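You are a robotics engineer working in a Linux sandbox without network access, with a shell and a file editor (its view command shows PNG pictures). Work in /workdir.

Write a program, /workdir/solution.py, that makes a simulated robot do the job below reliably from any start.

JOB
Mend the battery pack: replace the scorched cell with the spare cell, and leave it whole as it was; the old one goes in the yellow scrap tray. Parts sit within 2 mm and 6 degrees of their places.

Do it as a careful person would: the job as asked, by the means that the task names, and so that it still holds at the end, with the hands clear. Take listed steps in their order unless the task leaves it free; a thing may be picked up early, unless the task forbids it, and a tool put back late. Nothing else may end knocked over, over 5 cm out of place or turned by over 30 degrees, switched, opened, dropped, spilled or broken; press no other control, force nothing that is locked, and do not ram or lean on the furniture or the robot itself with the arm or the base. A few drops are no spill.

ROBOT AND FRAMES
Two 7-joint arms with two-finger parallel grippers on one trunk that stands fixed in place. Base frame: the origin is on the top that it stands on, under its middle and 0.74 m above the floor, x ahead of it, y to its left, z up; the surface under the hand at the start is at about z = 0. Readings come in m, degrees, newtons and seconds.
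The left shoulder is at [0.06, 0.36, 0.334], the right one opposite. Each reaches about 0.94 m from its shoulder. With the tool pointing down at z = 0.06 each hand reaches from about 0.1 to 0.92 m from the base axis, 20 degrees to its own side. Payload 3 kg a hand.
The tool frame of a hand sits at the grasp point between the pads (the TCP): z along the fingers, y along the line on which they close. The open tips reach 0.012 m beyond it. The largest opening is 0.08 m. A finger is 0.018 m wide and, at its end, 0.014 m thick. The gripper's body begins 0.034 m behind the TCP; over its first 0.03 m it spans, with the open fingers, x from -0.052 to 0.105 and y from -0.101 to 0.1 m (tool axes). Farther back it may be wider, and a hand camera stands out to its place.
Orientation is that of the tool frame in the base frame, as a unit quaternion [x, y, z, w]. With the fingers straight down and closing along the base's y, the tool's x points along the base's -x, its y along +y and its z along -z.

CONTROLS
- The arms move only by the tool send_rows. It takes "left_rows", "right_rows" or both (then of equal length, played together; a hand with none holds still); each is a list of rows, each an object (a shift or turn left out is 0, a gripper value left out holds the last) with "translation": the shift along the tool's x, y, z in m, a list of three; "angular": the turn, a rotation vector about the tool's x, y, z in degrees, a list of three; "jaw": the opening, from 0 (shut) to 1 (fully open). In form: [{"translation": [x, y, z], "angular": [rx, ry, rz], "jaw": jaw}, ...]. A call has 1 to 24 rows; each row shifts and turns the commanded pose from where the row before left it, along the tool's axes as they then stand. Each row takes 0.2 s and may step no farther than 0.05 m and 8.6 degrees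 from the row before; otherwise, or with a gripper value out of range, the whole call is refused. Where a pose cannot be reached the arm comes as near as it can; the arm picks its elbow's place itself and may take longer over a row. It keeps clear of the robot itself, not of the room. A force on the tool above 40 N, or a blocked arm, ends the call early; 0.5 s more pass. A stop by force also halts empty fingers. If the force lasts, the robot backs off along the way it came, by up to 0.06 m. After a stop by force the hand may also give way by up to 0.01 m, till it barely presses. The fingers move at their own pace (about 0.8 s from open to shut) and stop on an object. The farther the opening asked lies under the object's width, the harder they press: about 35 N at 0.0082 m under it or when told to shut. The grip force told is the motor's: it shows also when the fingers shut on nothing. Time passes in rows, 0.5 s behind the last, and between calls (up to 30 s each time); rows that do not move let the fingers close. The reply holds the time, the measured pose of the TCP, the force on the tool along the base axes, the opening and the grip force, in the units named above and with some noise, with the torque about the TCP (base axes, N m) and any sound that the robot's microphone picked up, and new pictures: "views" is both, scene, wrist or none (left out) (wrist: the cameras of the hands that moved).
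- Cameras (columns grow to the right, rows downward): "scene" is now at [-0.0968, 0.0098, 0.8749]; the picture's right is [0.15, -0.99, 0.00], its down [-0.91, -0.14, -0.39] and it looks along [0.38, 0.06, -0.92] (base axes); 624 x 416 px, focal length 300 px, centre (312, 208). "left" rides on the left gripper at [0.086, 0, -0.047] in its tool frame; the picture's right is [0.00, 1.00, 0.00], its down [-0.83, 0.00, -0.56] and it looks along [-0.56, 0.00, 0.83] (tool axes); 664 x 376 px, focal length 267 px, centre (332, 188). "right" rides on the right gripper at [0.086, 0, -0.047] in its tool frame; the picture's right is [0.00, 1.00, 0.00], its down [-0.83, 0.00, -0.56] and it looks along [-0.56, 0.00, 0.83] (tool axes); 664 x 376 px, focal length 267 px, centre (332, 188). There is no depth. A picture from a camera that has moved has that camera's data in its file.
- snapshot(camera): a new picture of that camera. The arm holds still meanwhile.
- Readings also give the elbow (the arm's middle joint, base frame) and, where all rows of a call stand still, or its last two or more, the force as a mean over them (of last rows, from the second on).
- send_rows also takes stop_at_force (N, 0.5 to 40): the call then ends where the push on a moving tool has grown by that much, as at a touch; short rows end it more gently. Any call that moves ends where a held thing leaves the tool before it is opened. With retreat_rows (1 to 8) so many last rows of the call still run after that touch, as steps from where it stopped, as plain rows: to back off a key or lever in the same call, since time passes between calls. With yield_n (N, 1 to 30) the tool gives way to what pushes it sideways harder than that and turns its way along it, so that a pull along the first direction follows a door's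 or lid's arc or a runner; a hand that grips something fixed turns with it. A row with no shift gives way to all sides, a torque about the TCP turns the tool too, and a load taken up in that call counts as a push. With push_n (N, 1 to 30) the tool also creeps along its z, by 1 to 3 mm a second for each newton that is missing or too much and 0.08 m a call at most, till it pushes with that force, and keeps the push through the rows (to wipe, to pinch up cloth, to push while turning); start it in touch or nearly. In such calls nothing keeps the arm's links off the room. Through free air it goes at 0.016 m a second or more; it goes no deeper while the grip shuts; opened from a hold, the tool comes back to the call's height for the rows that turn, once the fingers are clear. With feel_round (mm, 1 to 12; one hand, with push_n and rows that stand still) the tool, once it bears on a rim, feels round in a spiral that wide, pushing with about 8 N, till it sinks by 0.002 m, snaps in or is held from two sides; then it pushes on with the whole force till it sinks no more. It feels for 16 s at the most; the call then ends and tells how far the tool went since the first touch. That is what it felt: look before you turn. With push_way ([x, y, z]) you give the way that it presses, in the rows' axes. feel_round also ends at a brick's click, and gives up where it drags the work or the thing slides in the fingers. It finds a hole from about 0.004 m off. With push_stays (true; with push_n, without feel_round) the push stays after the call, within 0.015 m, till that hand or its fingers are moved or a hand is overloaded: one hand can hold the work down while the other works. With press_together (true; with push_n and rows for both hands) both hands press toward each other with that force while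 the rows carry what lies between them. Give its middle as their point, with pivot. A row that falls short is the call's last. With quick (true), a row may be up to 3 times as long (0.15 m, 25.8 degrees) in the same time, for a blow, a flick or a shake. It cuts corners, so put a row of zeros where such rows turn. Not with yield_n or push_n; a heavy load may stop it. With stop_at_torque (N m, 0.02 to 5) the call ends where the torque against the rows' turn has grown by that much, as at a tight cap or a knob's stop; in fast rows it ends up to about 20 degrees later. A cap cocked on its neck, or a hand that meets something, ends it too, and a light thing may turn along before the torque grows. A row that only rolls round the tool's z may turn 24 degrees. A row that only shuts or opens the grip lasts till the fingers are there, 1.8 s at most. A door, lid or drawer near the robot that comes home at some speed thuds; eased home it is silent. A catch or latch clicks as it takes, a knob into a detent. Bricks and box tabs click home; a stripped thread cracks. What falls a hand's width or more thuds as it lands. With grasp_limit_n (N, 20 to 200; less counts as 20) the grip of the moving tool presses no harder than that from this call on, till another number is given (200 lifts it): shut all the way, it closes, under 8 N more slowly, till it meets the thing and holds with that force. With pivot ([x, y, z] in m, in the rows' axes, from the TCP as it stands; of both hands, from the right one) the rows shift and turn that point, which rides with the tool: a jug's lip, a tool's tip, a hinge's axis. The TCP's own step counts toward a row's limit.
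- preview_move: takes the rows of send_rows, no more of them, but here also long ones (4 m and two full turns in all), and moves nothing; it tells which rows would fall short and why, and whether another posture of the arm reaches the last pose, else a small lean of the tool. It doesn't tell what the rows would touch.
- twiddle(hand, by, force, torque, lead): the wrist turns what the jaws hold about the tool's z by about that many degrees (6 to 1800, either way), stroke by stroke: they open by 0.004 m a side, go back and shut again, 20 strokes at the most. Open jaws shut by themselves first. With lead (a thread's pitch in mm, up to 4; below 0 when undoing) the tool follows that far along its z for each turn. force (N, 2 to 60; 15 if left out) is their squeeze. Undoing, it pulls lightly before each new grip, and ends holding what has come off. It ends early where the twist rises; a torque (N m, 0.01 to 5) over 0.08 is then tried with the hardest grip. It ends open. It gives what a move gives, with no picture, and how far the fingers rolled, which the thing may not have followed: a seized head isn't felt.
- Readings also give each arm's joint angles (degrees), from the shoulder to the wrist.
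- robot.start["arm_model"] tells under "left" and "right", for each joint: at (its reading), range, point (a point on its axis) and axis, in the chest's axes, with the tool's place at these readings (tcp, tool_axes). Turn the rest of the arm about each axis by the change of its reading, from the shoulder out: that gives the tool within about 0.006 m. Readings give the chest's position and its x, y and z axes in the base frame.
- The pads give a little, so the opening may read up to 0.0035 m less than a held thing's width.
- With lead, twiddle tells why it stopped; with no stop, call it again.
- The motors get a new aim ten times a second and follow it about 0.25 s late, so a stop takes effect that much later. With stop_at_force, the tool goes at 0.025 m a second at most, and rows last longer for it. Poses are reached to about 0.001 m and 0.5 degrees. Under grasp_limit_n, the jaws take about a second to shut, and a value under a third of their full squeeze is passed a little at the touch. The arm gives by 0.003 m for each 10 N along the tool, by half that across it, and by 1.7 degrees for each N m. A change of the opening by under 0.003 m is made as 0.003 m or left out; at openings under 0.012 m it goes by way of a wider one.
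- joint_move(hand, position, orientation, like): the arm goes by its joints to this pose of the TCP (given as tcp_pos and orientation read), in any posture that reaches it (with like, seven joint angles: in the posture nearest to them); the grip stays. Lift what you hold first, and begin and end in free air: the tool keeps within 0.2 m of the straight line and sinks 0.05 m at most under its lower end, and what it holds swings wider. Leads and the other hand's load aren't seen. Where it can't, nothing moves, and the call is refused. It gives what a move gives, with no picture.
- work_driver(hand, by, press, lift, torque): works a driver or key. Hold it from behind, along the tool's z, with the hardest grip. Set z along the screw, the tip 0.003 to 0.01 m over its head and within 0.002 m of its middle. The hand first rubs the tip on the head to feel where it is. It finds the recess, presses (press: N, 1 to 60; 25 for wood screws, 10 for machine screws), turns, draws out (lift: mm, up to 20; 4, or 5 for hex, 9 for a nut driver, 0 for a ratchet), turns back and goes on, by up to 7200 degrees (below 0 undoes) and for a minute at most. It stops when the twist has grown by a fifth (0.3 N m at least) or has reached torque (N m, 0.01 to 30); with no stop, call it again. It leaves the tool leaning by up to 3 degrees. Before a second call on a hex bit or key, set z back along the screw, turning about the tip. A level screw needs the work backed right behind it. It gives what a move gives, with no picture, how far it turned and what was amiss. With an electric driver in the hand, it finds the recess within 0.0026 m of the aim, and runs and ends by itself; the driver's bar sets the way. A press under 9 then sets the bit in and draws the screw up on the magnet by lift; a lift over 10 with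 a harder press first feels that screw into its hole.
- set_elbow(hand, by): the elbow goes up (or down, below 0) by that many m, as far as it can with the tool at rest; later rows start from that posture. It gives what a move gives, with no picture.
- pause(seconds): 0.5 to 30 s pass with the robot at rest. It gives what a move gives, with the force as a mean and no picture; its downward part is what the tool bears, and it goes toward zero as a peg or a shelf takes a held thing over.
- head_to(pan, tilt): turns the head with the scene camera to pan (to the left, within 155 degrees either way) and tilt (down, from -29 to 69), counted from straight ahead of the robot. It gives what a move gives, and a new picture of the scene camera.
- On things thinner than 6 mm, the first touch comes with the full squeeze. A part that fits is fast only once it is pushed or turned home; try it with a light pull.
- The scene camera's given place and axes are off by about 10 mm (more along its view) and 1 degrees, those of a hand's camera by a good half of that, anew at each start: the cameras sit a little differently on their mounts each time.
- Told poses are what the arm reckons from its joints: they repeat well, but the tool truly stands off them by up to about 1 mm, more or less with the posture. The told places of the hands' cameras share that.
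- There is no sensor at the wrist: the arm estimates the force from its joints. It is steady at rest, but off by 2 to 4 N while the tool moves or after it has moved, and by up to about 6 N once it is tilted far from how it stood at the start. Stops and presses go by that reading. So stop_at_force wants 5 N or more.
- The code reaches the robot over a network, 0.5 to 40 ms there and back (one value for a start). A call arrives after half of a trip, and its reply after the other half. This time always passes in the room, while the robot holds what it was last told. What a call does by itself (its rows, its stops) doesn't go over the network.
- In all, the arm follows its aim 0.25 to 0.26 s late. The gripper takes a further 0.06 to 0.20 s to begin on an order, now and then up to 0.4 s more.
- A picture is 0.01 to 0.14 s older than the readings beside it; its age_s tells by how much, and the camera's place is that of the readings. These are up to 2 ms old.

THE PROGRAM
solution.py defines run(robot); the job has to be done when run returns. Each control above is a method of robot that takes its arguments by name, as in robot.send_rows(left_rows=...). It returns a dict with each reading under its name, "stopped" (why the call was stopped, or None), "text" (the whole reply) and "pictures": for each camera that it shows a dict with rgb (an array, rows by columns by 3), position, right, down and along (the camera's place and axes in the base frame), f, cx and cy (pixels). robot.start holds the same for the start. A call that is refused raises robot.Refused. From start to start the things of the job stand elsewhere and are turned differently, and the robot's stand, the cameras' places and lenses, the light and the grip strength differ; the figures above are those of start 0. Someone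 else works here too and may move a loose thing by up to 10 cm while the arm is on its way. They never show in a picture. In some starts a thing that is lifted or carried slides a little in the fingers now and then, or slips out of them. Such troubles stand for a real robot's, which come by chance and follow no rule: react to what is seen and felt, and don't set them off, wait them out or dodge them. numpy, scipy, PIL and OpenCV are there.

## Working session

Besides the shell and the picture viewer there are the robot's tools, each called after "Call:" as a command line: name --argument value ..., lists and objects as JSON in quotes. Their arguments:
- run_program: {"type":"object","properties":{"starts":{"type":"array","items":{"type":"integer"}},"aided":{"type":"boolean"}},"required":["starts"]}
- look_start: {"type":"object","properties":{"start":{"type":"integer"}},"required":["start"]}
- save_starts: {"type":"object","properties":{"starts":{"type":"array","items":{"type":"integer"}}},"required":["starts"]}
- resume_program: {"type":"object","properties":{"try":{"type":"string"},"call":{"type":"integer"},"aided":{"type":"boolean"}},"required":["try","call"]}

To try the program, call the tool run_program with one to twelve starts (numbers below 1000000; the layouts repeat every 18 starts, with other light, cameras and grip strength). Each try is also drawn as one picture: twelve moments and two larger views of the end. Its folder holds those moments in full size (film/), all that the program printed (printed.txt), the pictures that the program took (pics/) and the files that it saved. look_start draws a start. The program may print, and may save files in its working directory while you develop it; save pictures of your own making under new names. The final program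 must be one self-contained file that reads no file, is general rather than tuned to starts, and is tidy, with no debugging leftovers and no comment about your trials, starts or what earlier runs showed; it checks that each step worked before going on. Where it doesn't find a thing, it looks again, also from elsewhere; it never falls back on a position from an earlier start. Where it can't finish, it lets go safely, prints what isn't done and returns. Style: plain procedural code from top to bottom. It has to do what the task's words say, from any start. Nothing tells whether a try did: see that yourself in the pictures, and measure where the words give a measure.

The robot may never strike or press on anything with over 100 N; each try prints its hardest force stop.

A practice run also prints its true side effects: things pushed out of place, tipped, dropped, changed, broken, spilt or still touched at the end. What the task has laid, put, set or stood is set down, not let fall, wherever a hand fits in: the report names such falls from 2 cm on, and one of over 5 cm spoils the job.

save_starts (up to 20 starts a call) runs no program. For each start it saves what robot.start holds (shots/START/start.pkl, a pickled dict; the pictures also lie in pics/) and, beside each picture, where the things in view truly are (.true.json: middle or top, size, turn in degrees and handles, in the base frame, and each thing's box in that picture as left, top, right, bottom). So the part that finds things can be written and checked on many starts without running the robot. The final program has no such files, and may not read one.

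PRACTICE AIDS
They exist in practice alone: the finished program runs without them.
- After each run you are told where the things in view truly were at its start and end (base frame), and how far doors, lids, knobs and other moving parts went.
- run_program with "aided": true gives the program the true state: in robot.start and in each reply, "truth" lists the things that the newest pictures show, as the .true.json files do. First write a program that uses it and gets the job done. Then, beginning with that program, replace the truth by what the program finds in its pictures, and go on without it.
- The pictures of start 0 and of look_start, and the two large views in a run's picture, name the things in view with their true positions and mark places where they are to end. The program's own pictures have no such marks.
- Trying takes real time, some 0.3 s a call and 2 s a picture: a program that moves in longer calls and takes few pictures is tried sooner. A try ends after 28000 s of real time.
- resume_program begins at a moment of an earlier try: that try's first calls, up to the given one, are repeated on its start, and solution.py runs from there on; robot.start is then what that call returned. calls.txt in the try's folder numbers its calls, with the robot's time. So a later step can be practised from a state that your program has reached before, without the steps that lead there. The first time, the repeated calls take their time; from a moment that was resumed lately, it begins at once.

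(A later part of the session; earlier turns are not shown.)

```bash
cd /workdir/src; cat d_plan.py e_see.py
```

```text
# ---------------------------------------------------------------- planning
# A thing's frame lies under its middle, with x along it (towards + or the red end) and z up.
# state["at"] holds the frames of loose things, state["inside"] the places of parts in the pack's frame.

HALF = {"pack": (0.13, 0.017), "cover": (0.1075, 0.017), "board": (0.075, 0.008), "spare": (0.032, 0.009),
        "scorched": (0.032, 0.009), "tray": (0.065, 0.0425)}
HEIGHT = {"pack": 0.031, "cover": 0.023, "board": 0.007, "spare": 0.018, "scorched": 0.018, "tray": 0.025}
GRIP_HEIGHT = {"pack": 0.015, "cover": 0.017, "board": 0.0132, "spare": 0.0155, "scorched": 0.0178}
BAYS = (-0.072, 0.0, 0.072)
CELL_SEAT, BOARD_SEAT, COVER_SEAT, TRAY_FLOOR = 0.003, 0.021, 0.008, 0.004
CARRY = 0.04
HOVER = 0.085
MARGINS = (0.028, 0.014, 0.008, 0.003)


def where(name):
    if name in state["inside"]:
        return state["at"]["pack"] @ state["inside"][name]
    return state["at"][name]


def corners(name, margin=0.0):
    a, b = np.add(HALF[name], margin)
    return [(x, y, z) for x in (-a, a) for y in (-b, b) for z in (-margin, HEIGHT[name] + margin)]


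def spread(T, half, gap=0.006):
    """Points all over a thing's outline on the table."""
    x, y = (np.linspace(-h, h, int(2 * h / gap) + 2) for h in half)
    return apply(T, [(a, b, 0) for a in x for b in y])


def obstacles(*but):
    things = [spread(T, HALF[name]) for name, T in state["at"].items() if name not in but]
    return np.vstack(things + [state["clutter"]])


def room(T, half, points):
    """The distance from an outline to the nearest of the points."""
    outside = np.clip(abs(apply(inverse(T), points)[:, :2]) - half, 0, None)
    return np.hypot(*outside.T).min(initial=1.0)


def grips(name, exact):
    """Tool frames, in the thing's frame, in which to hold it; exact ones suit its place in the pack."""
    long = name in ("pack", "cover")
    alongs = (0, 0.02, -0.02, 0.04, -0.04) if long else (0,) if exact else (0, 0.015, -0.015)
    leans = (0, 10, -15, 25, -30) if not exact else (0, 10, -15) if long else (0,)
    found = [downward(along, 0, GRIP_HEIGHT[name] + 0.0001 * abs(lean), heading, lean)
             for lean in leans for along in alongs for heading in (0, 180)]
    if name in ("spare", "scorched") and not exact:
        found += [downward(0, 0, GRIP_HEIGHT[name], heading) for heading in (90, -90)]
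    return found


def width_of(name, grip):
    return 2 * HALF[name][int(abs(grip[1, 1]) > 0.7)]


def load_of(name, grip):
    reach = apply(inverse(grip), corners(name))[:, 0]
    return reach.min(), reach.max()


def lifted(grasp, grip):
    return at_height(grasp, CARRY + grip[2, 3])


def can_handle(hand, name, T, grip):
    """Whether a hand can come down on a thing at T in this grip, and lift it."""
    z = (T @ grip)[2, 3]
    return posture(hand, T @ grip, (0.0, CARRY - T[2, 3], HOVER - z), load=load_of(name, grip)) is not None


def fingers_fit(name, T, grip):
    """Whether the open fingers find room on both sides of a thing."""
    points, grasp = obstacles(name, "pack" if T[2, 3] > 0.002 else name), T @ grip
    return room(flat(*grasp[:3, 3], yaw_of(grasp)), (0.011, width_of(name, grip) / 2 + 0.023), points) > 0


def side_view(hand, name, pack, grip):
    """A pose from which a hand that holds a part sees the pack beside it, or None."""
    for along in (0.05, 0.0, -0.06):
        for side in (0.065, -0.065):
            view = lifted(pack @ shift(np.sign(grip[0, 0]) * along, side) @ grip, grip)
            if posture(hand, view, load=load_of(name, grip)) is not None:
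                return view
    return None


def table_spots(name, near, gap=0.04):
    """Free places on the table for a thing, the nearest first."""
    points = obstacles(name)
    spots = [(x, y, yaw_of(near) + turn) for x in np.arange(0.13, 0.6, 0.02) for y in np.arange(-0.42, 0.5, 0.02)
             for turn in (0, 20, -20, 45, -45, 70, -70)]
    spots.sort(key=lambda s: np.hypot(s[0] - near[0, 3], s[1] - near[1, 3]) + 0.001 * abs(s[2] - yaw_of(near)))
    for x, y, yaw in spots:
        T = flat(x, y, 0, yaw)
        if room(T, HALF[name], points) > gap:
            yield T


def tray_spots():
    places = [(along, turn) for turn in (0, 90, 30, -30, 60, -60) for along in (0, 0.018, -0.018)]
    return [state["at"]["tray"] @ flat(along, 0, TRAY_FLOOR, turn + end) for along, turn in places for end in (0, 180)]


def holds_for(name, start, exact):
    """The hands and grips that can take a thing; those that have failed before come last."""
    hands = sorted(HANDS, key=lambda hand: np.linalg.norm(tool(hand)[:3, 3] - start[:3, 3]))
    options = [(hand, grip) for grip in grips(name, exact) for hand in hands if can_handle(hand, name, start, grip)]
    options = [option for option in options if fingers_fit(name, start, option[1])] or options
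    return sorted(options, key=lambda option: state["failed"].count(kind_of(name, *option)))[:8]


def kind_of(name, hand, grip):
    return name, hand, round(yaw_of(grip) / 90) % 4


def plan_move(name, start, goals, into_pack=False, exact=True):
    """Finds a hand, a grip and the first of the goals to which that hand can take a thing, or None."""
    options = holds_for(name, start, exact)
    for goal in goals if options else ():
        for hand, grip in options:
            if can_handle(hand, name, goal, grip):
                if not into_pack or side_view(hand, name, state["at"]["pack"], grip) is not None:
                    return hand, grip, goal
    return None


def with_margins(planner, failure=None, margins=MARGINS):
    """Plans with a wide margin round the arms first, then with narrower ones."""
    for state["margin"] in margins:
        plan = planner()
        if plan is not None:
            return plan
    if failure:
        raise Trouble(failure)
    return None


def plan_pull(pack):
    """Finds the hand and grip that hold an end of the pack, and the grip in which the other pulls the cover."""
    for along in (0, -0.015, -0.03):
        for lean in (8, 0):
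            for holder in HANDS:
                for end in (flat(0, 0, 0, 0), flat(0, 0, 0, 180)):
                    hold = end @ downward(0.12, 0, 0.022, 180, lean)
                    pull = end @ downward(along, 0, COVER_SEAT + GRIP_HEIGHT["cover"], 0)
                    holding = posture(holder, pack @ hold, (0.0, 0.03, HOVER - hold[2, 3]))
                    if holding is None:
                        continue
                    pulling = posture(OTHER[holder], pack @ pull, (0.0, 0.015, 0.04), holding[0])
                    if pulling is not None and clearance(holder, holding, pulling[1]).min() > state["margin"]:
                        return holder, hold, pull
    return None


def workable(pack):
    """Whether the hands can do the rest of their work on the pack where it lies."""
    def served(name, place):
        return any(can_handle(hand, name, pack @ place, grip) and side_view(hand, name, pack, grip) is not None
                   for hand in HANDS for grip in grips(name, True)[:2])
    bays = BAYS if state["bay"] is None else [state["bay"]]
    return (served("cover", shift(z=COVER_SEAT)) and all(served("spare", shift(bay, 0, CELL_SEAT)) for bay in bays)
            and ("cover" not in state["inside"] or plan_pull(pack) is not None))


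def work_spots(near):
    """Places for the pack where it can be worked on, with room for the fingers round it and round the loose parts."""
    points = obstacles("pack")
    parts = [spread(T, HALF[name]) for name, T in state["at"].items() if name not in ("pack", "tray")]
    for T in table_spots("pack", near, 0.015):
        if (0.18 < T[0, 3] < 0.4 and abs(T[1, 3]) < 0.2 and room(T, (0.13, 0.05), points) > 0.003
                and all(room(T, HALF["pack"], part) > 0.035 for part in parts) and workable(T)):
            yield T


def calibration_views(hand):
    """Up to five tool poses that show the pack from several sides and heights."""
    steps, views = (0, 0.04, -0.04, 0.08, -0.08), []
    offsets = sorted(((x, y, z) for x in steps for y in steps for z in (0, 0.05)), key=np.linalg.norm)
    for heading, z, back in ((0, 0.11, 0.05), (90, 0.13, 0.0), (180, 0.11, 0.05), (270, 0.09, 0.0),
                             (45, 0.16, 0.02), (225, 0.16, 0.02), (135, 0.13, 0.04), (315, 0.13, 0.04)):
        view = state["at"]["pack"] @ downward(0, 0, z, heading) @ shift(x=back)
        near = (shift(*offset) @ view for offset in offsets)
        views += [next((T for T in near if posture(hand, T, margin=MARGINS[0]) is not None), None)]
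    views = [view for view in views if view is not None][:5]
    return sorted(views, key=lambda view: posture(hand, view, margin=MARGINS[0])[0, 6])


# ---------------------------------------------------------------- shapes
# A shape is a list of convex solids. Colours are logarithms of their ratio to the table's colour.

COLOURS = {"table": (0, 0, 0), "black": (-0.85, -1.13, -0.99), "white": (0.33, 0.05, 0.14), "blue": (-0.84, -0.48, 0.13),
           "red": (0.18, -1.12, -1.06), "brown": (-0.63, -1.1, -1.16), "green": (-0.78, -0.57, -0.76),
           "yellow": (-0.05, -0.55, -1.4)}
COLOUR = {name: index for index, name in enumerate(COLOURS)}
TINTS = np.array(list(COLOURS.values()))
GREYS = [COLOUR["black"], COLOUR["white"]]
HUE_SPREAD = 0.06 + 0.35 * TINTS.std(1)
LIGHT_SPREAD = np.where(TINTS.any(1), 0.4, 0.55)


def solid(colour, points):
    hull = ConvexHull(points)
    ends = np.stack([np.roll(hull.simplices, 1, 1), np.roll(hull.simplices, 2, 1)], -1)
    return {"colour": COLOUR[colour], "points": hull.points, "faces": hull.equations, "beside": hull.neighbors,
            "edges": hull.points[ends], "planes": np.unique(hull.equations.round(8), axis=0)}


def box(colour, middle, half_x, half_y, bottom, top):
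    return solid(colour, [(middle + x, y, z) for x in (-half_x, half_x) for y in (-half_y, half_y) for z in (bottom, top)])


def rod(colour, start, end, radius, z):
    turn = np.radians(np.arange(0, 360, 15))
    return solid(colour, [(x, radius * np.cos(a), z + radius * np.sin(a)) for x in (start, end) for a in turn])


def cell(x=0.0, z=0.0):
    """A cell. Its bare end mirrors the table, and so do its flanks, which makes a loose one look thinner."""
    flank = 0.009 if z else 0.0086
    return [rod("table", x - 0.0324, x - 0.0323, 0.0067, z + 0.009), rod("blue", x - 0.0323, x - 0.032, 0.009, z + 0.009),
            rod("blue", x - 0.032, x + 0.0244, flank, z + 0.009), rod("red", x + 0.0244, x + 0.0318, flank, z + 0.009)]


def scorched(x=0.0, z=0.0):
    """The old cell. In the pack it cannot be told from the shell."""
    return [rod("black" if z else "brown", x - 0.032, x + 0.032, 0.009, z + 0.009)]


def board(z=0.0):
    top = z + 0.0017
    parts = (("white", 0.0701, 0.004, 0.005, 0.0001), ("black", 0.055, 0.005, 0.004, 0.0013), ("black", 0.0215, 0.0044, 0.003, 0.0013))
    return ([box("green", 0, 0.075, 0.008, z, top), box("white", 0, 0.0107, 0.0072, top, z + 0.0072)]
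            + [box(colour, side * x, a, b, top, top + c) for colour, x, a, b, c in parts for side in (1, -1)])


def cover(z=0.0):
    return [box("black", 0, 0.1075, 0.0168, z, z + 0.0232), box("white", 0, 0.05, 0.012, z + 0.0232, z + 0.0233)]


def shell():
    block = ((0.1094, 0), (0.13, 0), (0.13, 0.0275), (0.1294, 0.0306), (0.1094, 0.0306))
    marks = ((-0.119, 0.0055, 0.0013), (0.119, 0.0055, 0.0013), (0.119, 0.0013, 0.0055))
    return ([box("black", 0, 0.11, 0.017, 0, 0.003)] + [box("white", *mark, 0.0312, 0.0314) for mark in marks]
            + [solid("black", [(x, side * y, z) for x in (-0.11, 0.11) for y in (0.015, 0.017) for z in (0, 0.008)])
               for side in (1, -1)]
            + [solid("black", [(side * x, y, z) for x, z in block for y in (-0.017, 0.017)]) for side in (1, -1)])


def dividers():
    """The plates between the cells. They are bare metal, and only their tops look bright."""
    plate = ((0.0103, 0.003), (0.0103, 0.015), (0.007, 0.021))
    return ([solid("black", [(side * 0.036 + x, j * y, z) for x in (-0.002, 0.002) for j in (1, -1) for y, z in plate])
             for side in (1, -1)] + [box("white", side * 0.036, 0.002, 0.007, 0.021, 0.0212) for side in (1, -1)])


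def tray():
    turn = np.radians(np.arange(0, 91, 30))
    return [solid("yellow", [(i * (x + 0.009 * np.cos(a)), j * (y + 0.009 * np.sin(a)), z) for a in turn
                             for i in (1, -1) for j in (1, -1) for x, y, z in ((0.053, 0.03, 0), (0.0565, 0.0333, 0.0236))])]


def leaflet():
    back = LEAFLET_HEIGHT / np.tan(LEAFLET_SLOPE)
    return [solid("white", [(x, y, z) for x in (-LEAFLET_HALF_WIDTH, LEAFLET_HALF_WIDTH)
                            for y, z in ((0, 0), (0.002, 0), (back, LEAFLET_HEIGHT))])]


def cast(shape, origins, ways):
    """For each ray, how far along it the shape is met, and the index of the solid there (-1 for none)."""
    nearest, index = np.full(len(ways), np.inf), np.full(len(ways), -1)
    for number, part in enumerate(shape):
        normals, offsets = part["planes"][:, :3].T, part["planes"][:, 3]
        slope = ways @ normals + 1e-12
        steps = -(origins @ normals + offsets) / slope
        enter, leave = np.where(slope < 0, steps, 0).max(1), np.where(slope > 0, steps, np.inf).min(1)
        met = (enter < leave) & (enter < nearest)
        nearest[met], index[met] = enter[met], number
    return nearest, index


def colours_met(shape, index, ground):
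    return np.array([part["colour"] for part in shape] + [COLOUR[ground]])[index]


# ---------------------------------------------------------------- pictures

def develop(raw, camera):
    """Prepares a picture: its colours relative to the table's, and how likely each named colour is."""
    rgb = cv2.GaussianBlur(raw["rgb"][..., :3].astype(np.float32), (0, 0), 0.6) + 8
    tint = np.log(rgb)
    green = np.minimum(tint[..., 1] - tint[..., 0], tint[..., 1] - tint[..., 2] + 0.15)
    tint -= np.median(tint[green > 0.7 * np.percentile(green, 85)], axis=0)
    away = tint[:, :, None] - TINTS.astype(np.float32)
    light = away.mean(-1)
    cost = ((away - light[..., None]) ** 2).sum(-1) / HUE_SPREAD ** 2 + (light / LIGHT_SPREAD) ** 2
    likely = np.exp((cost.min(-1, keepdims=True) - cost) / 2)
    likely /= likely.sum(-1, keepdims=True)
    likely[..., GREYS] += 0.5 * likely[..., GREYS[::-1]]
    told = frame(raw["position"], np.transpose([raw["right"], raw["down"], raw["along"]]))
    return {"rgb": rgb,  # DEBUG
            "light": (rgb / 255) ** 2.2, "tint": tint, "likely": likely.astype(np.float32), "camera": camera, "told": told, "ground": "table",
            "f": raw["f"], "centre": np.array([raw["cx"], raw["cy"]]) - 0.5, "free": np.ones(rgb.shape[:2], np.float32)}


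def eye(shot):
    """The frame of the camera that took the picture."""
    return shot["told"] @ state["mount"][shot["camera"]]


def project(shot, points):
    """Pixels of points that are given in the camera's frame."""
    return points[..., :2] / np.maximum(points[..., 2:], 0.005) * shot["f"] + shot["centre"]


def sample(image, pixels):
    if not pixels.size:
        return np.zeros(pixels.shape[:2] + image.shape[2:])
    return cv2.remap(image, pixels.astype(np.float32), None, cv2.INTER_LINEAR)


def blank_out(shot, corners):
    """Marks all that lies within the outline of these corners as not to be used."""
    corners = apply(inverse(eye(shot)), corners)
    points = np.linspace(corners[:, None], corners[None], 25).reshape(-1, 3)
    points = points[points[:, 2] > 0.005]
    if len(points):
        cv2.fillConvexPoly(shot["free"], cv2.convexHull(project(shot, points).round().astype(np.int32)), 0)


def blank_fingers(shot, T, opening):
    tip = ((-0.001, 0.013), (0.0145, 0.013), (-0.001, -0.006), (0.016, -0.006))
    shank = ((0.007, -0.003), (0.018, -0.002), (0.015, -0.04), (0.038, -0.04))
    for side in (1, -1):
        for part in (tip, shank):
            blank_out(shot, apply(T, [(x, side * (opening / 2 + y), z) for x in (-0.0115, 0.0115) for y, z in part]))


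# ---------------------------------------------------------------- fitting a shape to its edges
# How far a pose may be off: three shifts (m), then three turns (radians).

LEVEL = (0.005, 0.005, 0.001, 0.003, 0.003, 0.04)
ROUGHLY_LEVEL = (0.01, 0.01, 0.008, 0.015, 0.015, 0.04)
HELD = (0.003, 0.0005, 0.003, 0.005, 0.05, 0.005)
MOUNT = (0.006, 0.006, 0.006, 0.012, 0.012, 0.012)


def outline(shot, shape, T):
    """The visible points on the borders between a shape's colours.

    With each come its pixel, the outward way there, the inner and outer colour, and whether it runs crosswise."""
    to_camera = inverse(eye(shot)) @ T
    camera = inverse(to_camera)
    points, normals, cross = [], [], []
    for part in shape:
        front = part["faces"] @ camera[:, 3] > 0
        edges = part["edges"][front[:, None] & ~front[part["beside"]]]
        count = np.ceil(np.linalg.norm(edges[:, 1] - edges[:, 0], axis=1) / 0.002).astype(int).clip(1, 120)
        share = np.concatenate([(np.arange(n) + 0.5) / n for n in count])[:, None]
        start, end = np.repeat(edges, count, 0).transpose(1, 0, 2)
        normal = np.cross(start - camera[:3, 3], end - start)
        normal *= (np.sign(normal @ (camera[:3, 3] - part["points"].mean(0))) / np.linalg.norm(normal, axis=1))[:, None]
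        points.append(start + share * (end - start))
        normals.append((normal @ camera[:3, :3])[:, :2])
        cross.append(abs(normal[:, 0]) > 0.3)
    points, normals, cross = np.vstack(points), np.vstack(normals), np.concatenate(cross)
    normals /= np.linalg.norm(normals, axis=1, keepdims=True)
    seen = apply(to_camera, points)
    pixels = project(shot, seen)
    aside = np.pad(normals, ((0, 0), (0, 1))) * seen[:, 2:] / shot["f"]
    rays = np.vstack([seen + step * aside for step in (0, -0.3, -1.8, 0.3, 1.8)]) @ camera[:3, :3].T
    depth, index = cast(shape, camera[:3, 3], rays)
    _, inner, far_inner, outer, far_outer = colours_met(shape, index, shot["ground"]).reshape(5, -1)
    keep = ((seen[:, 2] > 0.02) & (depth[:len(points)] > 1 - 0.0003 / seen[:, 2])
            & (inner != outer) & (inner == far_inner) & (outer == far_outer))
    return points[keep], pixels[keep], normals[keep], np.transpose([inner, outer])[keep], cross[keep]


def contrast(shot, key, pixels, across, colours):
    """How much the picture changes from the inner to the outer colour between two sides of each pixel."""
    step = TINTS[colours[:, 1]] - TINTS[colours[:, 0]]
    sides = [pixels + across[:, None], pixels - across[:, None]]
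    free = (sample(shot["free"], sides[0]) > 0.99) & (sample(shot["free"], sides[1]) > 0.99)
    change = sample(shot[key], sides[0]) - sample(shot[key], sides[1])
    return np.einsum("nkc,nc->nk", change, step / (step ** 2).sum(1, keepdims=True)) * free


def find_edges(shot, shape, T, reach):
    """Searches across the shape's outline, up to reach pixels each way, for the steps in colour that belong there."""
    border = outline(shot, shape, T)
    free = sample(shot["free"], border[1][:, None])[:, 0] > 0.99
    points, pixels, normals, colours, cross = (values[free] for values in border)
    offsets = np.arange(-reach - 0.5, reach + 0.6, 0.5)
    line = pixels[:, None] + offsets[:, None] * normals[:, None]
    rise = contrast(shot, "tint", line[:, 1:-1], 1.5 * normals, colours)
    slope = contrast(shot, "light", line, normals, colours)
    before, middle, after = slope[:, :-2], slope[:, 1:-1], slope[:, 2:]
    merit = np.clip(rise, 0, 0.7) * (middle >= before) * (middle > after) / (1 + (offsets[1:-1] / (reach + 1)) ** 2)
    on_table = sample(shot["likely"][..., COLOUR["table"]], line[:, 1:-1] + 2 * normals[:, None])
    merit *= np.where(colours[:, 1:] == COLOUR["table"], 0.15 + on_table, 1)
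    best = np.arange(len(points)), merit.argmax(1)
    bend = np.minimum(before + after - 2 * middle, -1e-9)[best]
    offset = offsets[1 + best[1]] + np.clip((before - after)[best] / bend / 4, -0.25, 0.25)
    weight = np.clip(rise[best] / 0.15 - 1, 0, 1) * (merit[best] > 0)
    return points, pixels + offset[:, None] * normals, normals, weight, cross


def adjust(shots, shape, T, loose, loose_mount=(0,) * 6, reaches=(8, 4, 2, 2), starts=None, crosswise=True):
    """Fits the pose of a shape, and if that is loose the camera's mount, to the edges in the pictures.

    The two looseness vectors tell how far each may be off: shifts, then turns. Returns the pose and the quality,
    which is the share of the outline, both lengthwise and crosswise, that lies on edges."""
    scale, mount = np.concatenate([loose, loose_mount]), state["mount"][shots[0]["camera"]]
    active, change = scale > 0, np.zeros(12)

    def misses(values):
        change[active] = values * scale[active]
        state["mount"][shots[0]["camera"]] = mount @ twist(change[6:])
        pose = T @ twist(change)
        return np.concatenate([((project(shot, apply(inverse(eye(shot)) @ pose, points)) - pixels) * normals).sum(1)
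                               for shot, (points, pixels, normals, _, _) in zip(shots, found)])

    values = np.zeros(active.sum())
    for reach in reaches:
        poses, starts = starts or [T @ twist(change)] * len(shots), None
        found = [find_edges(shot, shape, pose, reach) for shot, pose in zip(shots, poses)]
        weight, cross = (np.concatenate([edges[i] for edges in found]) for i in (3, 4))
        weight, miss = weight * (~cross | crosswise), misses(values)
        slope = np.transpose([misses(values + step) - miss for step in np.eye(len(values)) / 100]) * 100
        for tolerance in np.geomspace(np.sqrt(np.average(miss ** 2, weights=weight + 1e-9)) + reach, 0.4 + reach / 10, 8) if len(miss) else ():
            trust = weight / (1 + (miss / tolerance) ** 2) ** 2
            values -= np.linalg.solve(slope.T * trust @ slope + np.eye(len(values)), slope.T @ (trust * miss) + values)
            miss = misses(values)
        misses(values)
    state["last"] = found, miss, weight  # DEBUG
    hits = (abs(miss) < 1) & (weight > 0.3)
    return T @ twist(change), np.sqrt(hits[cross].sum() / max(cross.sum(), 20) * hits[~cross].sum() / max((~cross).sum(), 40))


def slides(shot, shape, T, span):
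    """The shifts along a shape's length at which its crosswise borders show best."""
    points, _, normals, colours, cross = outline(shot, shape, T)
    moves = np.arange(-span, span, 0.0004)
    pixels = project(shot, apply(inverse(eye(shot)) @ T, points[cross, None] + np.outer(moves, [1, 0, 0])))
    merit = np.clip(contrast(shot, "tint", pixels, 1.5 * normals[cross], colours[cross]), -0.2, 0.6).sum(0)
    peaks = np.flatnonzero((merit == ndimage.maximum_filter1d(merit, 9)) & (merit > 0.6 * merit.max()))
    return moves[peaks[np.argsort(-merit[peaks])[:3]]]


def refine(shot, shape, T, loose, span=0.035):
    """The best fit of a shape near a pose, and its quality."""
    lined_up, _ = adjust([shot], shape, T, np.multiply(loose, (0, 1, 0.2, 0.2, 0.2, 1)), reaches=(8, 4, 2), crosswise=False)
    fits = [adjust([shot], shape, T, loose, reaches=(4, 2, 2))]
    for move in slides(shot, shape, lined_up, span):
        fits.append(adjust([shot], shape, T @ shift(move), loose, reaches=(3, 2, 2), starts=[lined_up @ shift(move)]))
    return max(fits, key=lambda fit: fit[1])


# ---------------------------------------------------------------- searching the table

def template(shape, ground):
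    """Points on the upper side of a shape and round it, each with its colour."""
    corners = np.vstack([part["points"] for part in shape])
    (x0, y0, _), (x1, y1, _) = corners.min(0) - 0.006, corners.max(0) + 0.006
    grid = np.stack(np.meshgrid(np.arange(x0, x1, 0.001), np.arange(y0, y1, 0.001), [1.0]), -1)[:, :, 0]
    starts = grid.reshape(-1, 3)
    depth, index = cast(shape, starts, np.tile(-UP, (len(starts), 1)))
    colours = colours_met(shape, index, ground)
    starts[:, 2] = np.where(index < 0, corners[:, 2].max(), 1 - depth)
    chosen = []
    for colour in np.unique(colours):
        inside = ndimage.distance_transform_edt(colours.reshape(grid.shape[:2]) == colour).ravel()
        band = starts[np.ceil(inside) == min(np.ceil(inside.max()), 5 if colour == COLOUR[ground] else 3)]
        apart = np.linalg.norm(band - band.mean(0), axis=1) + 1
        for _ in range(30):
            if apart.max() > 0.008:
                chosen.append((band[apart.argmax()], colour))
                apart = np.minimum(apart, np.linalg.norm(band - chosen[-1][0], axis=1))
    return chosen


def search(shot, points, near, distance, turn):
    """The level pose, within a distance and a turn of near, in which the picture looks most like the template."""
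    step = 0.0025
    radius = max(np.hypot(*point[:2]) for point, _ in points)
    rim, reach = int(radius / step) + 2, (np.ones(2) * distance / step).astype(int)
    x, y = np.meshgrid(*(near[i, 3] + step * np.arange(-reach[i] - rim, reach[i] + rim + 1) for i in (0, 1)), indexing="ij")
    layers = {}

    def layer(colour, z):
        if (colour, z) not in layers:
            pixels = project(shot, apply(inverse(eye(shot)), np.dstack([x, y, np.full(x.shape, z)])))
            layers[colour, z] = sample((shot["likely"][..., colour] - 0.4) * shot["free"], pixels) / 0.6
            if colour == COLOUR["table"] and z:
                layers[colour, z] = np.maximum(layers[colour, z], layer(colour, 0.0))
        return layers[colour, z]

    maps = [layer(colour, round((near[2, 3] + point[2]) / 0.003) * 0.003) for point, colour in points]
    best, pose = -np.inf, near
    for yaw in yaw_of(near) + np.linspace(-turn, turn, int(np.radians(turn) * radius / 0.0015) | 1):
        total = np.zeros(2 * reach + 1, np.float32)
        corners = (np.array([point for point, _ in points]) @ rot_z(yaw).T / step).round().astype(int) + rim
        for values, (i, j, _) in zip(maps, corners):
            total += values[i:i + total.shape[0], j:j + total.shape[1]]
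        total = cv2.blur(total, (3, 3)) + total
        i, j = np.unravel_index(total.argmax(), total.shape)
        if total[i, j] > best:
            best, pose = total[i, j], flat(x[rim + i, 0], y[0, rim + j], near[2, 3], yaw)
    return pose, best / len(points) / 2


def locate(shot, shape, near, distance, turn):
    """Finds a shape that lies level round about near. Returns its pose and the quality of the fit."""
    loose = LEVEL if shot["camera"] in state["calibrated"] else ROUGHLY_LEVEL
    found, score = search(shot, template(shape, shot["ground"]), near, distance, turn)
    fits = [refine(shot, shape, found, loose)]
    state["score"] = score  # DEBUG
    if np.max(distance) < 0.2 and difference(fits[0][0], near)[0] > 0.0015:
        fits.append(refine(shot, shape, near, loose))
    return max(fits, key=lambda fit: fit[1])
```

```bash
cd /workdir/src; cat e_look.py e_debug.py
```

```text
# ---------------------------------------------------------------- looking

SHAPES = {"cover": cover, "board": board, "spare": cell, "scorched": scorched, "tray": tray}
LOOKOUTS = (("right", 0.2, 0.04, 0.4), ("left", 0.22, 0.0, 0.4), ("left", 0.24, 0.22, 0.36), ("right", 0.24, -0.2, 0.36))
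TABLE_MIDDLE, TABLE_HALF = (0.33, 0.05), (0.28, 0.52)
GOOD_FIT = 0.45


def shape_of(name):
    if name != "pack":
        return SHAPES[name]()
    if "cover" in state["inside"]:
        return shell() + cover(COVER_SEAT)
    good = [part for bay in BAYS if bay != state["bay"] for part in cell(bay, CELL_SEAT)]
    cells = [SHAPES[name](state["bay"], CELL_SEAT) for name in ("spare", "scorched") if name in state["inside"]]
    return shell() + dividers() + sum(cells, good) + (board(BOARD_SEAT) if "board" in state["inside"] else [])


def picture(hand, tag=""):
    reply = call("snapshot", camera=hand)
    shot = develop(reply["pictures"][hand], hand)
    for each in HANDS:
        blank_fingers(shot, tool(each), float(reading(each, "width")))
    note(shot, reply, tag)  # DEBUG
    return shot


def without(shot, names, margin=0.003):
    """The picture with the leaflet and these things blanked out."""
    view = dict(shot, free=shot["free"].copy())
    blank_out(view, apply(state["leaflet"], leaflet()[0]["points"]))
    for name in names:
        blank_out(view, apply(state["at"][name], corners(name, margin)))
    return view


def levelled(name, T, z):
    x, y, _ = apply(T, (0, 0, 0.7 * HEIGHT[name]))
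    return flat(x, y, z, yaw_of(T))


def look_for(name, shot, near, distance=0.12):
    """Looks for a thing that lies round about near, and notes its place. Tells whether it was found."""
    pose, quality = locate(shot, shape_of(name), near, distance, 180 if name == "spare" else 90)
    if quality > GOOD_FIT:
        state["at"][name] = levelled(name, pose, near[2, 3])
    compare(name, shot, near, pose, quality)  # DEBUG
    return quality > GOOD_FIT


def look_again(name, shot):
    """Measures the place of a thing anew. Returns how far it lies from where it was expected, or None."""
    name = "pack" if name in state["inside"] else name
    expected = state["at"][name]
    if not look_for(name, without(shot, set(state["at"]) - {name}), expected):
        return None
    return np.linalg.norm(apply(expected, corners(name)) - apply(state["at"][name], corners(name)), axis=1).max()


def measure(name, shot):
    moved = look_again(name, shot)
    if moved is None:
        raise Trouble("the %s is not where it was" % name)
    return moved


def measure_held(hand, name, shot):
    """Measures how the held thing sits in the fingers. Tells whether it was seen well."""
    expected, fits = tool(hand) @ state["in hand"], []
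    for z, pitch in ((0, 0), (-0.003, 0), (0.003, 0), (-0.006, 0), (-0.002, 8), (-0.002, -8)):
        fits.append(refine(shot, shape_of(name), expected @ frame((0, 0, z), rot_y(pitch)), HELD))
        if fits[-1][1] > 0.7:
            break
    pose, quality = max(fits, key=lambda fit: fit[1])
    compare(name, shot, expected, pose, quality)  # DEBUG
    if quality > GOOD_FIT:
        state["in hand"] = inverse(tool(hand)) @ pose
    state["at"][name] = tool(hand) @ state["in hand"]
    return quality > GOOD_FIT


def find_leaflet(shot):
    """Finds the leaflet's stand by its front edge and the lower ends of its sides."""
    def on_face(x, z):
        return np.array([x, z / np.tan(LEAFLET_SLOPE), z])
    white, table = COLOUR["white"], COLOUR["table"]
    marks = [mark for x in np.linspace(-0.2, 0.2, 11) for mark in ((on_face(x, 0.006), white), ((x, -0.007, 0), table))]
    marks += [(on_face(side * (LEAFLET_HALF_WIDTH + out), z), colour) for side in (1, -1) for z in (0.012, 0.03, 0.051)
              for out, colour in ((-0.007, white), (0.008, table))]
    pose, score = search(shot, marks, flat(0.47, 0.05, 0, -90), (0.17, 0.3), 40)
    log("leaflet", P(pose), "%.2f" % score, truth_leaflet(shot, pose))  # DEBUG
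    if score > 0.3:
        state["leaflet"] = pose
    return score > 0.3


def clutter_in(shot, names):
    """The points of the table that are not seen to be bare, apart from those under these things."""
    grid = np.stack(np.meshgrid(np.arange(0.05, 0.7, 0.007), np.arange(-0.55, 0.63, 0.007), [0.0]), -1)[:, :, 0]
    pixels = project(shot, apply(inverse(eye(shot)), grid))
    bare = cv2.blur(shot["likely"][..., [COLOUR["table"], COLOUR["green"]]].sum(-1), (3, 3))
    unknown = without(shot, names, 0.008)["free"] + 1 - without(shot, ())["free"]
    return grid[sample(np.maximum(bare * shot["free"], 1 - unknown), pixels) < 0.5]


def survey():
    """Looks over the table from above, from elsewhere too if need be, till every loose thing is found."""
    wanted, found = [name for name in HALF if name not in state["inside"]], []
    wanted = [name for name in wanted if name != "scorched" or (state["bay"] is not None and not state["scrapped"])]
    for number, (hand, *place) in enumerate(LOOKOUTS):
        set_opening(hand, 0.08)
        travel(hand, downward(*place, 0, -10))
        shot = picture(hand, "survey")
        if not find_leaflet(shot) and "leaflet" not in state:
            continue
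        for name in [name for name in wanted if name not in found]:
            near = flat(*TABLE_MIDDLE, 0, yaw_of(state["at"][name]) if name in state["at"] else -90)
            if look_for(name, without(shot, found), near, TABLE_HALF):
                found.append(name)
        if number < 2:
            state["clutter"] = clutter_in(shot, found)
        if len(found) == len(wanted):
            return
    raise Trouble("not found: " + ", ".join(name for name in wanted if name not in found))


def brightness(shots, points):
    pixels = [project(shot, apply(inverse(eye(shot)), points))[None] for shot in shots]
    return np.concatenate([sample(shot["tint"], at).mean(-1)[sample(shot["free"], at) > 0.99]
                           for shot, at in zip(shots, pixels)])


def calibrate(hand):
    """Works out how a hand's camera sits on its mount from views of the pack, and which end of the pack is +."""
    if hand in state["calibrated"]:
        return
    state["mount"][hand], shots, poses = np.eye(4), [], []
    set_opening(hand, 0.08)
    for view in calibration_views(hand):
        travel(hand, view)
        shot = without(picture(hand, "calibrate"), ())
        pose, quality = locate(shot, shape_of("pack"), state["at"]["pack"], 0.12, 90)
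        log("view", hand, P(pose), "%.2f" % quality)  # DEBUG
        if quality > GOOD_FIT:
            shots.append(shot)
            poses.append(pose)
    if len(shots) < 3:
        raise Trouble("the %s hand has too few views of the pack" % hand)
    pack, quality = adjust(shots, shape_of("pack"), levelled("pack", poses[-1], 0), (0.02, 0.02, 0, 0, 0, 0.05), MOUNT,
                           (3, 3, 2), poses)
    ends = [brightness(shots, apply(pack, [(x, y, 0.0314) for y in (-0.0035, 0.0035)])) for x in (0.119, -0.119)]
    log("mount", hand, V(state["mount"][hand]), [(len(e), e.mean().round(2)) for e in ends if len(e)])  # DEBUG
    compare("pack", shots[-1], state["at"]["pack"], pack, quality)  # DEBUG
    if quality < 0.8 or not all(len(end) for end in ends):
        state["mount"][hand] = np.eye(4)
        raise Trouble("the %s camera's views of the pack do not agree" % hand)
    state["at"]["pack"] = pack @ flat(0, 0, 0, 0 if ends[0].mean() > ends[1].mean() else 180)
    state["calibrated"].add(hand)


def scorched_bay(shot):
    """The bay of the one cell that is not blue."""
    shares = []
    for bay in BAYS:
        points = [(bay + x, y, CELL_SEAT + 0.017) for x in np.linspace(-0.022, 0.018, 9) for y in (-0.004, 0.004)]
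        pixels = project(shot, apply(inverse(eye(shot)) @ state["at"]["pack"], points))[None]
        seen = sample(shot["free"], pixels) > 0.99
        shares.append(sample(shot["likely"][..., COLOUR["blue"]], pixels)[seen].mean() if seen.any() else 1.0)
    log("blue shares", np.round(shares, 2))  # DEBUG
    if sorted(shares)[0] > 0.2 or sorted(shares)[1] < 0.4:
        raise Trouble("the scorched cell cannot be told from the others")
    return BAYS[int(np.argmin(shares))]


def sits_right(name, shot):
    """Whether a part that has been let go is seen in its place in the pack."""
    if look_again("pack", shot) is None:
        return False
    view = dict(without(shot, ()), ground="table" if name == "cover" else "black")
    shape = cell(0, 1e-9) if name == "spare" else shape_of(name)
    pose, quality = refine(view, shape, where(name), HELD, 0.01)
    off = apply(inverse(where(name)) @ pose, corners(name)) - corners(name)
    log("sits", name, "%.2f" % quality, V(inverse(where(name)) @ pose), abs(off).max(0).round(4))  # DEBUG
    compare(name, shot, where(name), pose, quality)  # DEBUG
    return quality > 0.3 and abs(off).max() < 0.004


def lies_in_tray(shot):
    """Whether the old cell is seen on the tray's floor."""
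    view = dict(without(shot, ()), ground="yellow")
    pose, quality = locate(view, scorched(), at_height(state["at"]["tray"], TRAY_FLOOR), 0.05, 90)
    log("in tray", "%.2f %.2f" % (quality, state["score"]), P(inverse(state["at"]["tray"]) @ pose))  # DEBUG
    return quality > 0.3 and room(state["at"]["tray"], HALF["tray"], [pose[:3, 3]]) == 0


# DEBUG-BEGIN
TRUE = {"pack": "battery pack shell", "cover": "pack cover", "board": "protection board", "spare": "spare cell",
        "scorched": "scorched cell", "tray": "yellow scrap tray"}


def log(*a):
    line = " ".join(map(str, ("[%6.1f]" % state["reply"]["time_s"],) + a))
    open("log.txt", "a").write(line + "\n")
    if any(w in line for w in ("TROUBLE", "CRASH", "DONE", "FAILED", "MOVED", "REFUSED")):
        state.setdefault("summary", []).append(line[:100] if "CRASH" not in line else line[-300:])


def P(T):
    return "(%.4f %.4f %.4f %.1f)" % (*T[:3, 3], wrap(yaw_of(T)))


def V(T):
    return "[%.1f %.1f %.1f | %.1f %.1f %.1f]" % (*T[:3, 3] * 1000, *np.degrees(Rotation.from_matrix(T[:3, :3]).as_rotvec()))


def true_frame(t):
    return flat(t["centre"][0], t["centre"][1], t["centre"][2] - t["size"][2] / 2, t["yaw"])


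def note(shot, reply, tag):
    import copy
    pic = reply["pictures"][shot["camera"]]
    shot["truth"], shot["tag"] = reply.get("truth", []), tag
    keep = {k: copy.deepcopy(state.get(k)) for k in ("at", "inside", "held", "in hand", "mount", "leaflet", "bay", "calibrated", "clutter")}
    state.setdefault("shots", []).append(dict(camera=shot["camera"], tag=tag, truth=shot["truth"], state=keep,
        cam={k: pic[k] for k in ("position", "right", "down", "along", "f", "cx", "cy")},
        tool={h: tool(h) for h in HANDS}, joints={h: joints(h) for h in HANDS},
        width={h: float(reading(h, "width")) for h in HANDS}, held=dict(state["held"]), inside=dict(state["inside"]),
        time=state["reply"]["time_s"]))
    shot["number"] = len(state["shots"]) - 1


def compare(name, shot, near, pose, quality):
    t = next((t for t in shot["truth"] if t["name"] == TRUE[name]), None)
    err = "err " + V(inverse(true_frame(t)) @ pose) + " tilt %s" % t.get("tilt") if t else ""
    moved = quality > GOOD_FIT and shot["tag"] not in ("survey", "calibrate") and difference(near, pose)[0] > 0.012
    log("see #%d" % shot["number"], shot["camera"], shot["tag"], ":", name, "q %.2f" % quality, P(pose),
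        "d " + V(inverse(near) @ pose) if shot["tag"] != "survey" else "", err, "MOVED" * bool(moved))


def truth_leaflet(shot, pose):
    for t in shot["truth"]:
        if t["name"] == "leaflet" and t["centre"][1] > -0.4:
            return V(inverse(at_height(true_frame(t), 0) @ shift(y=-0.0965)) @ pose)
# DEBUG-END
```

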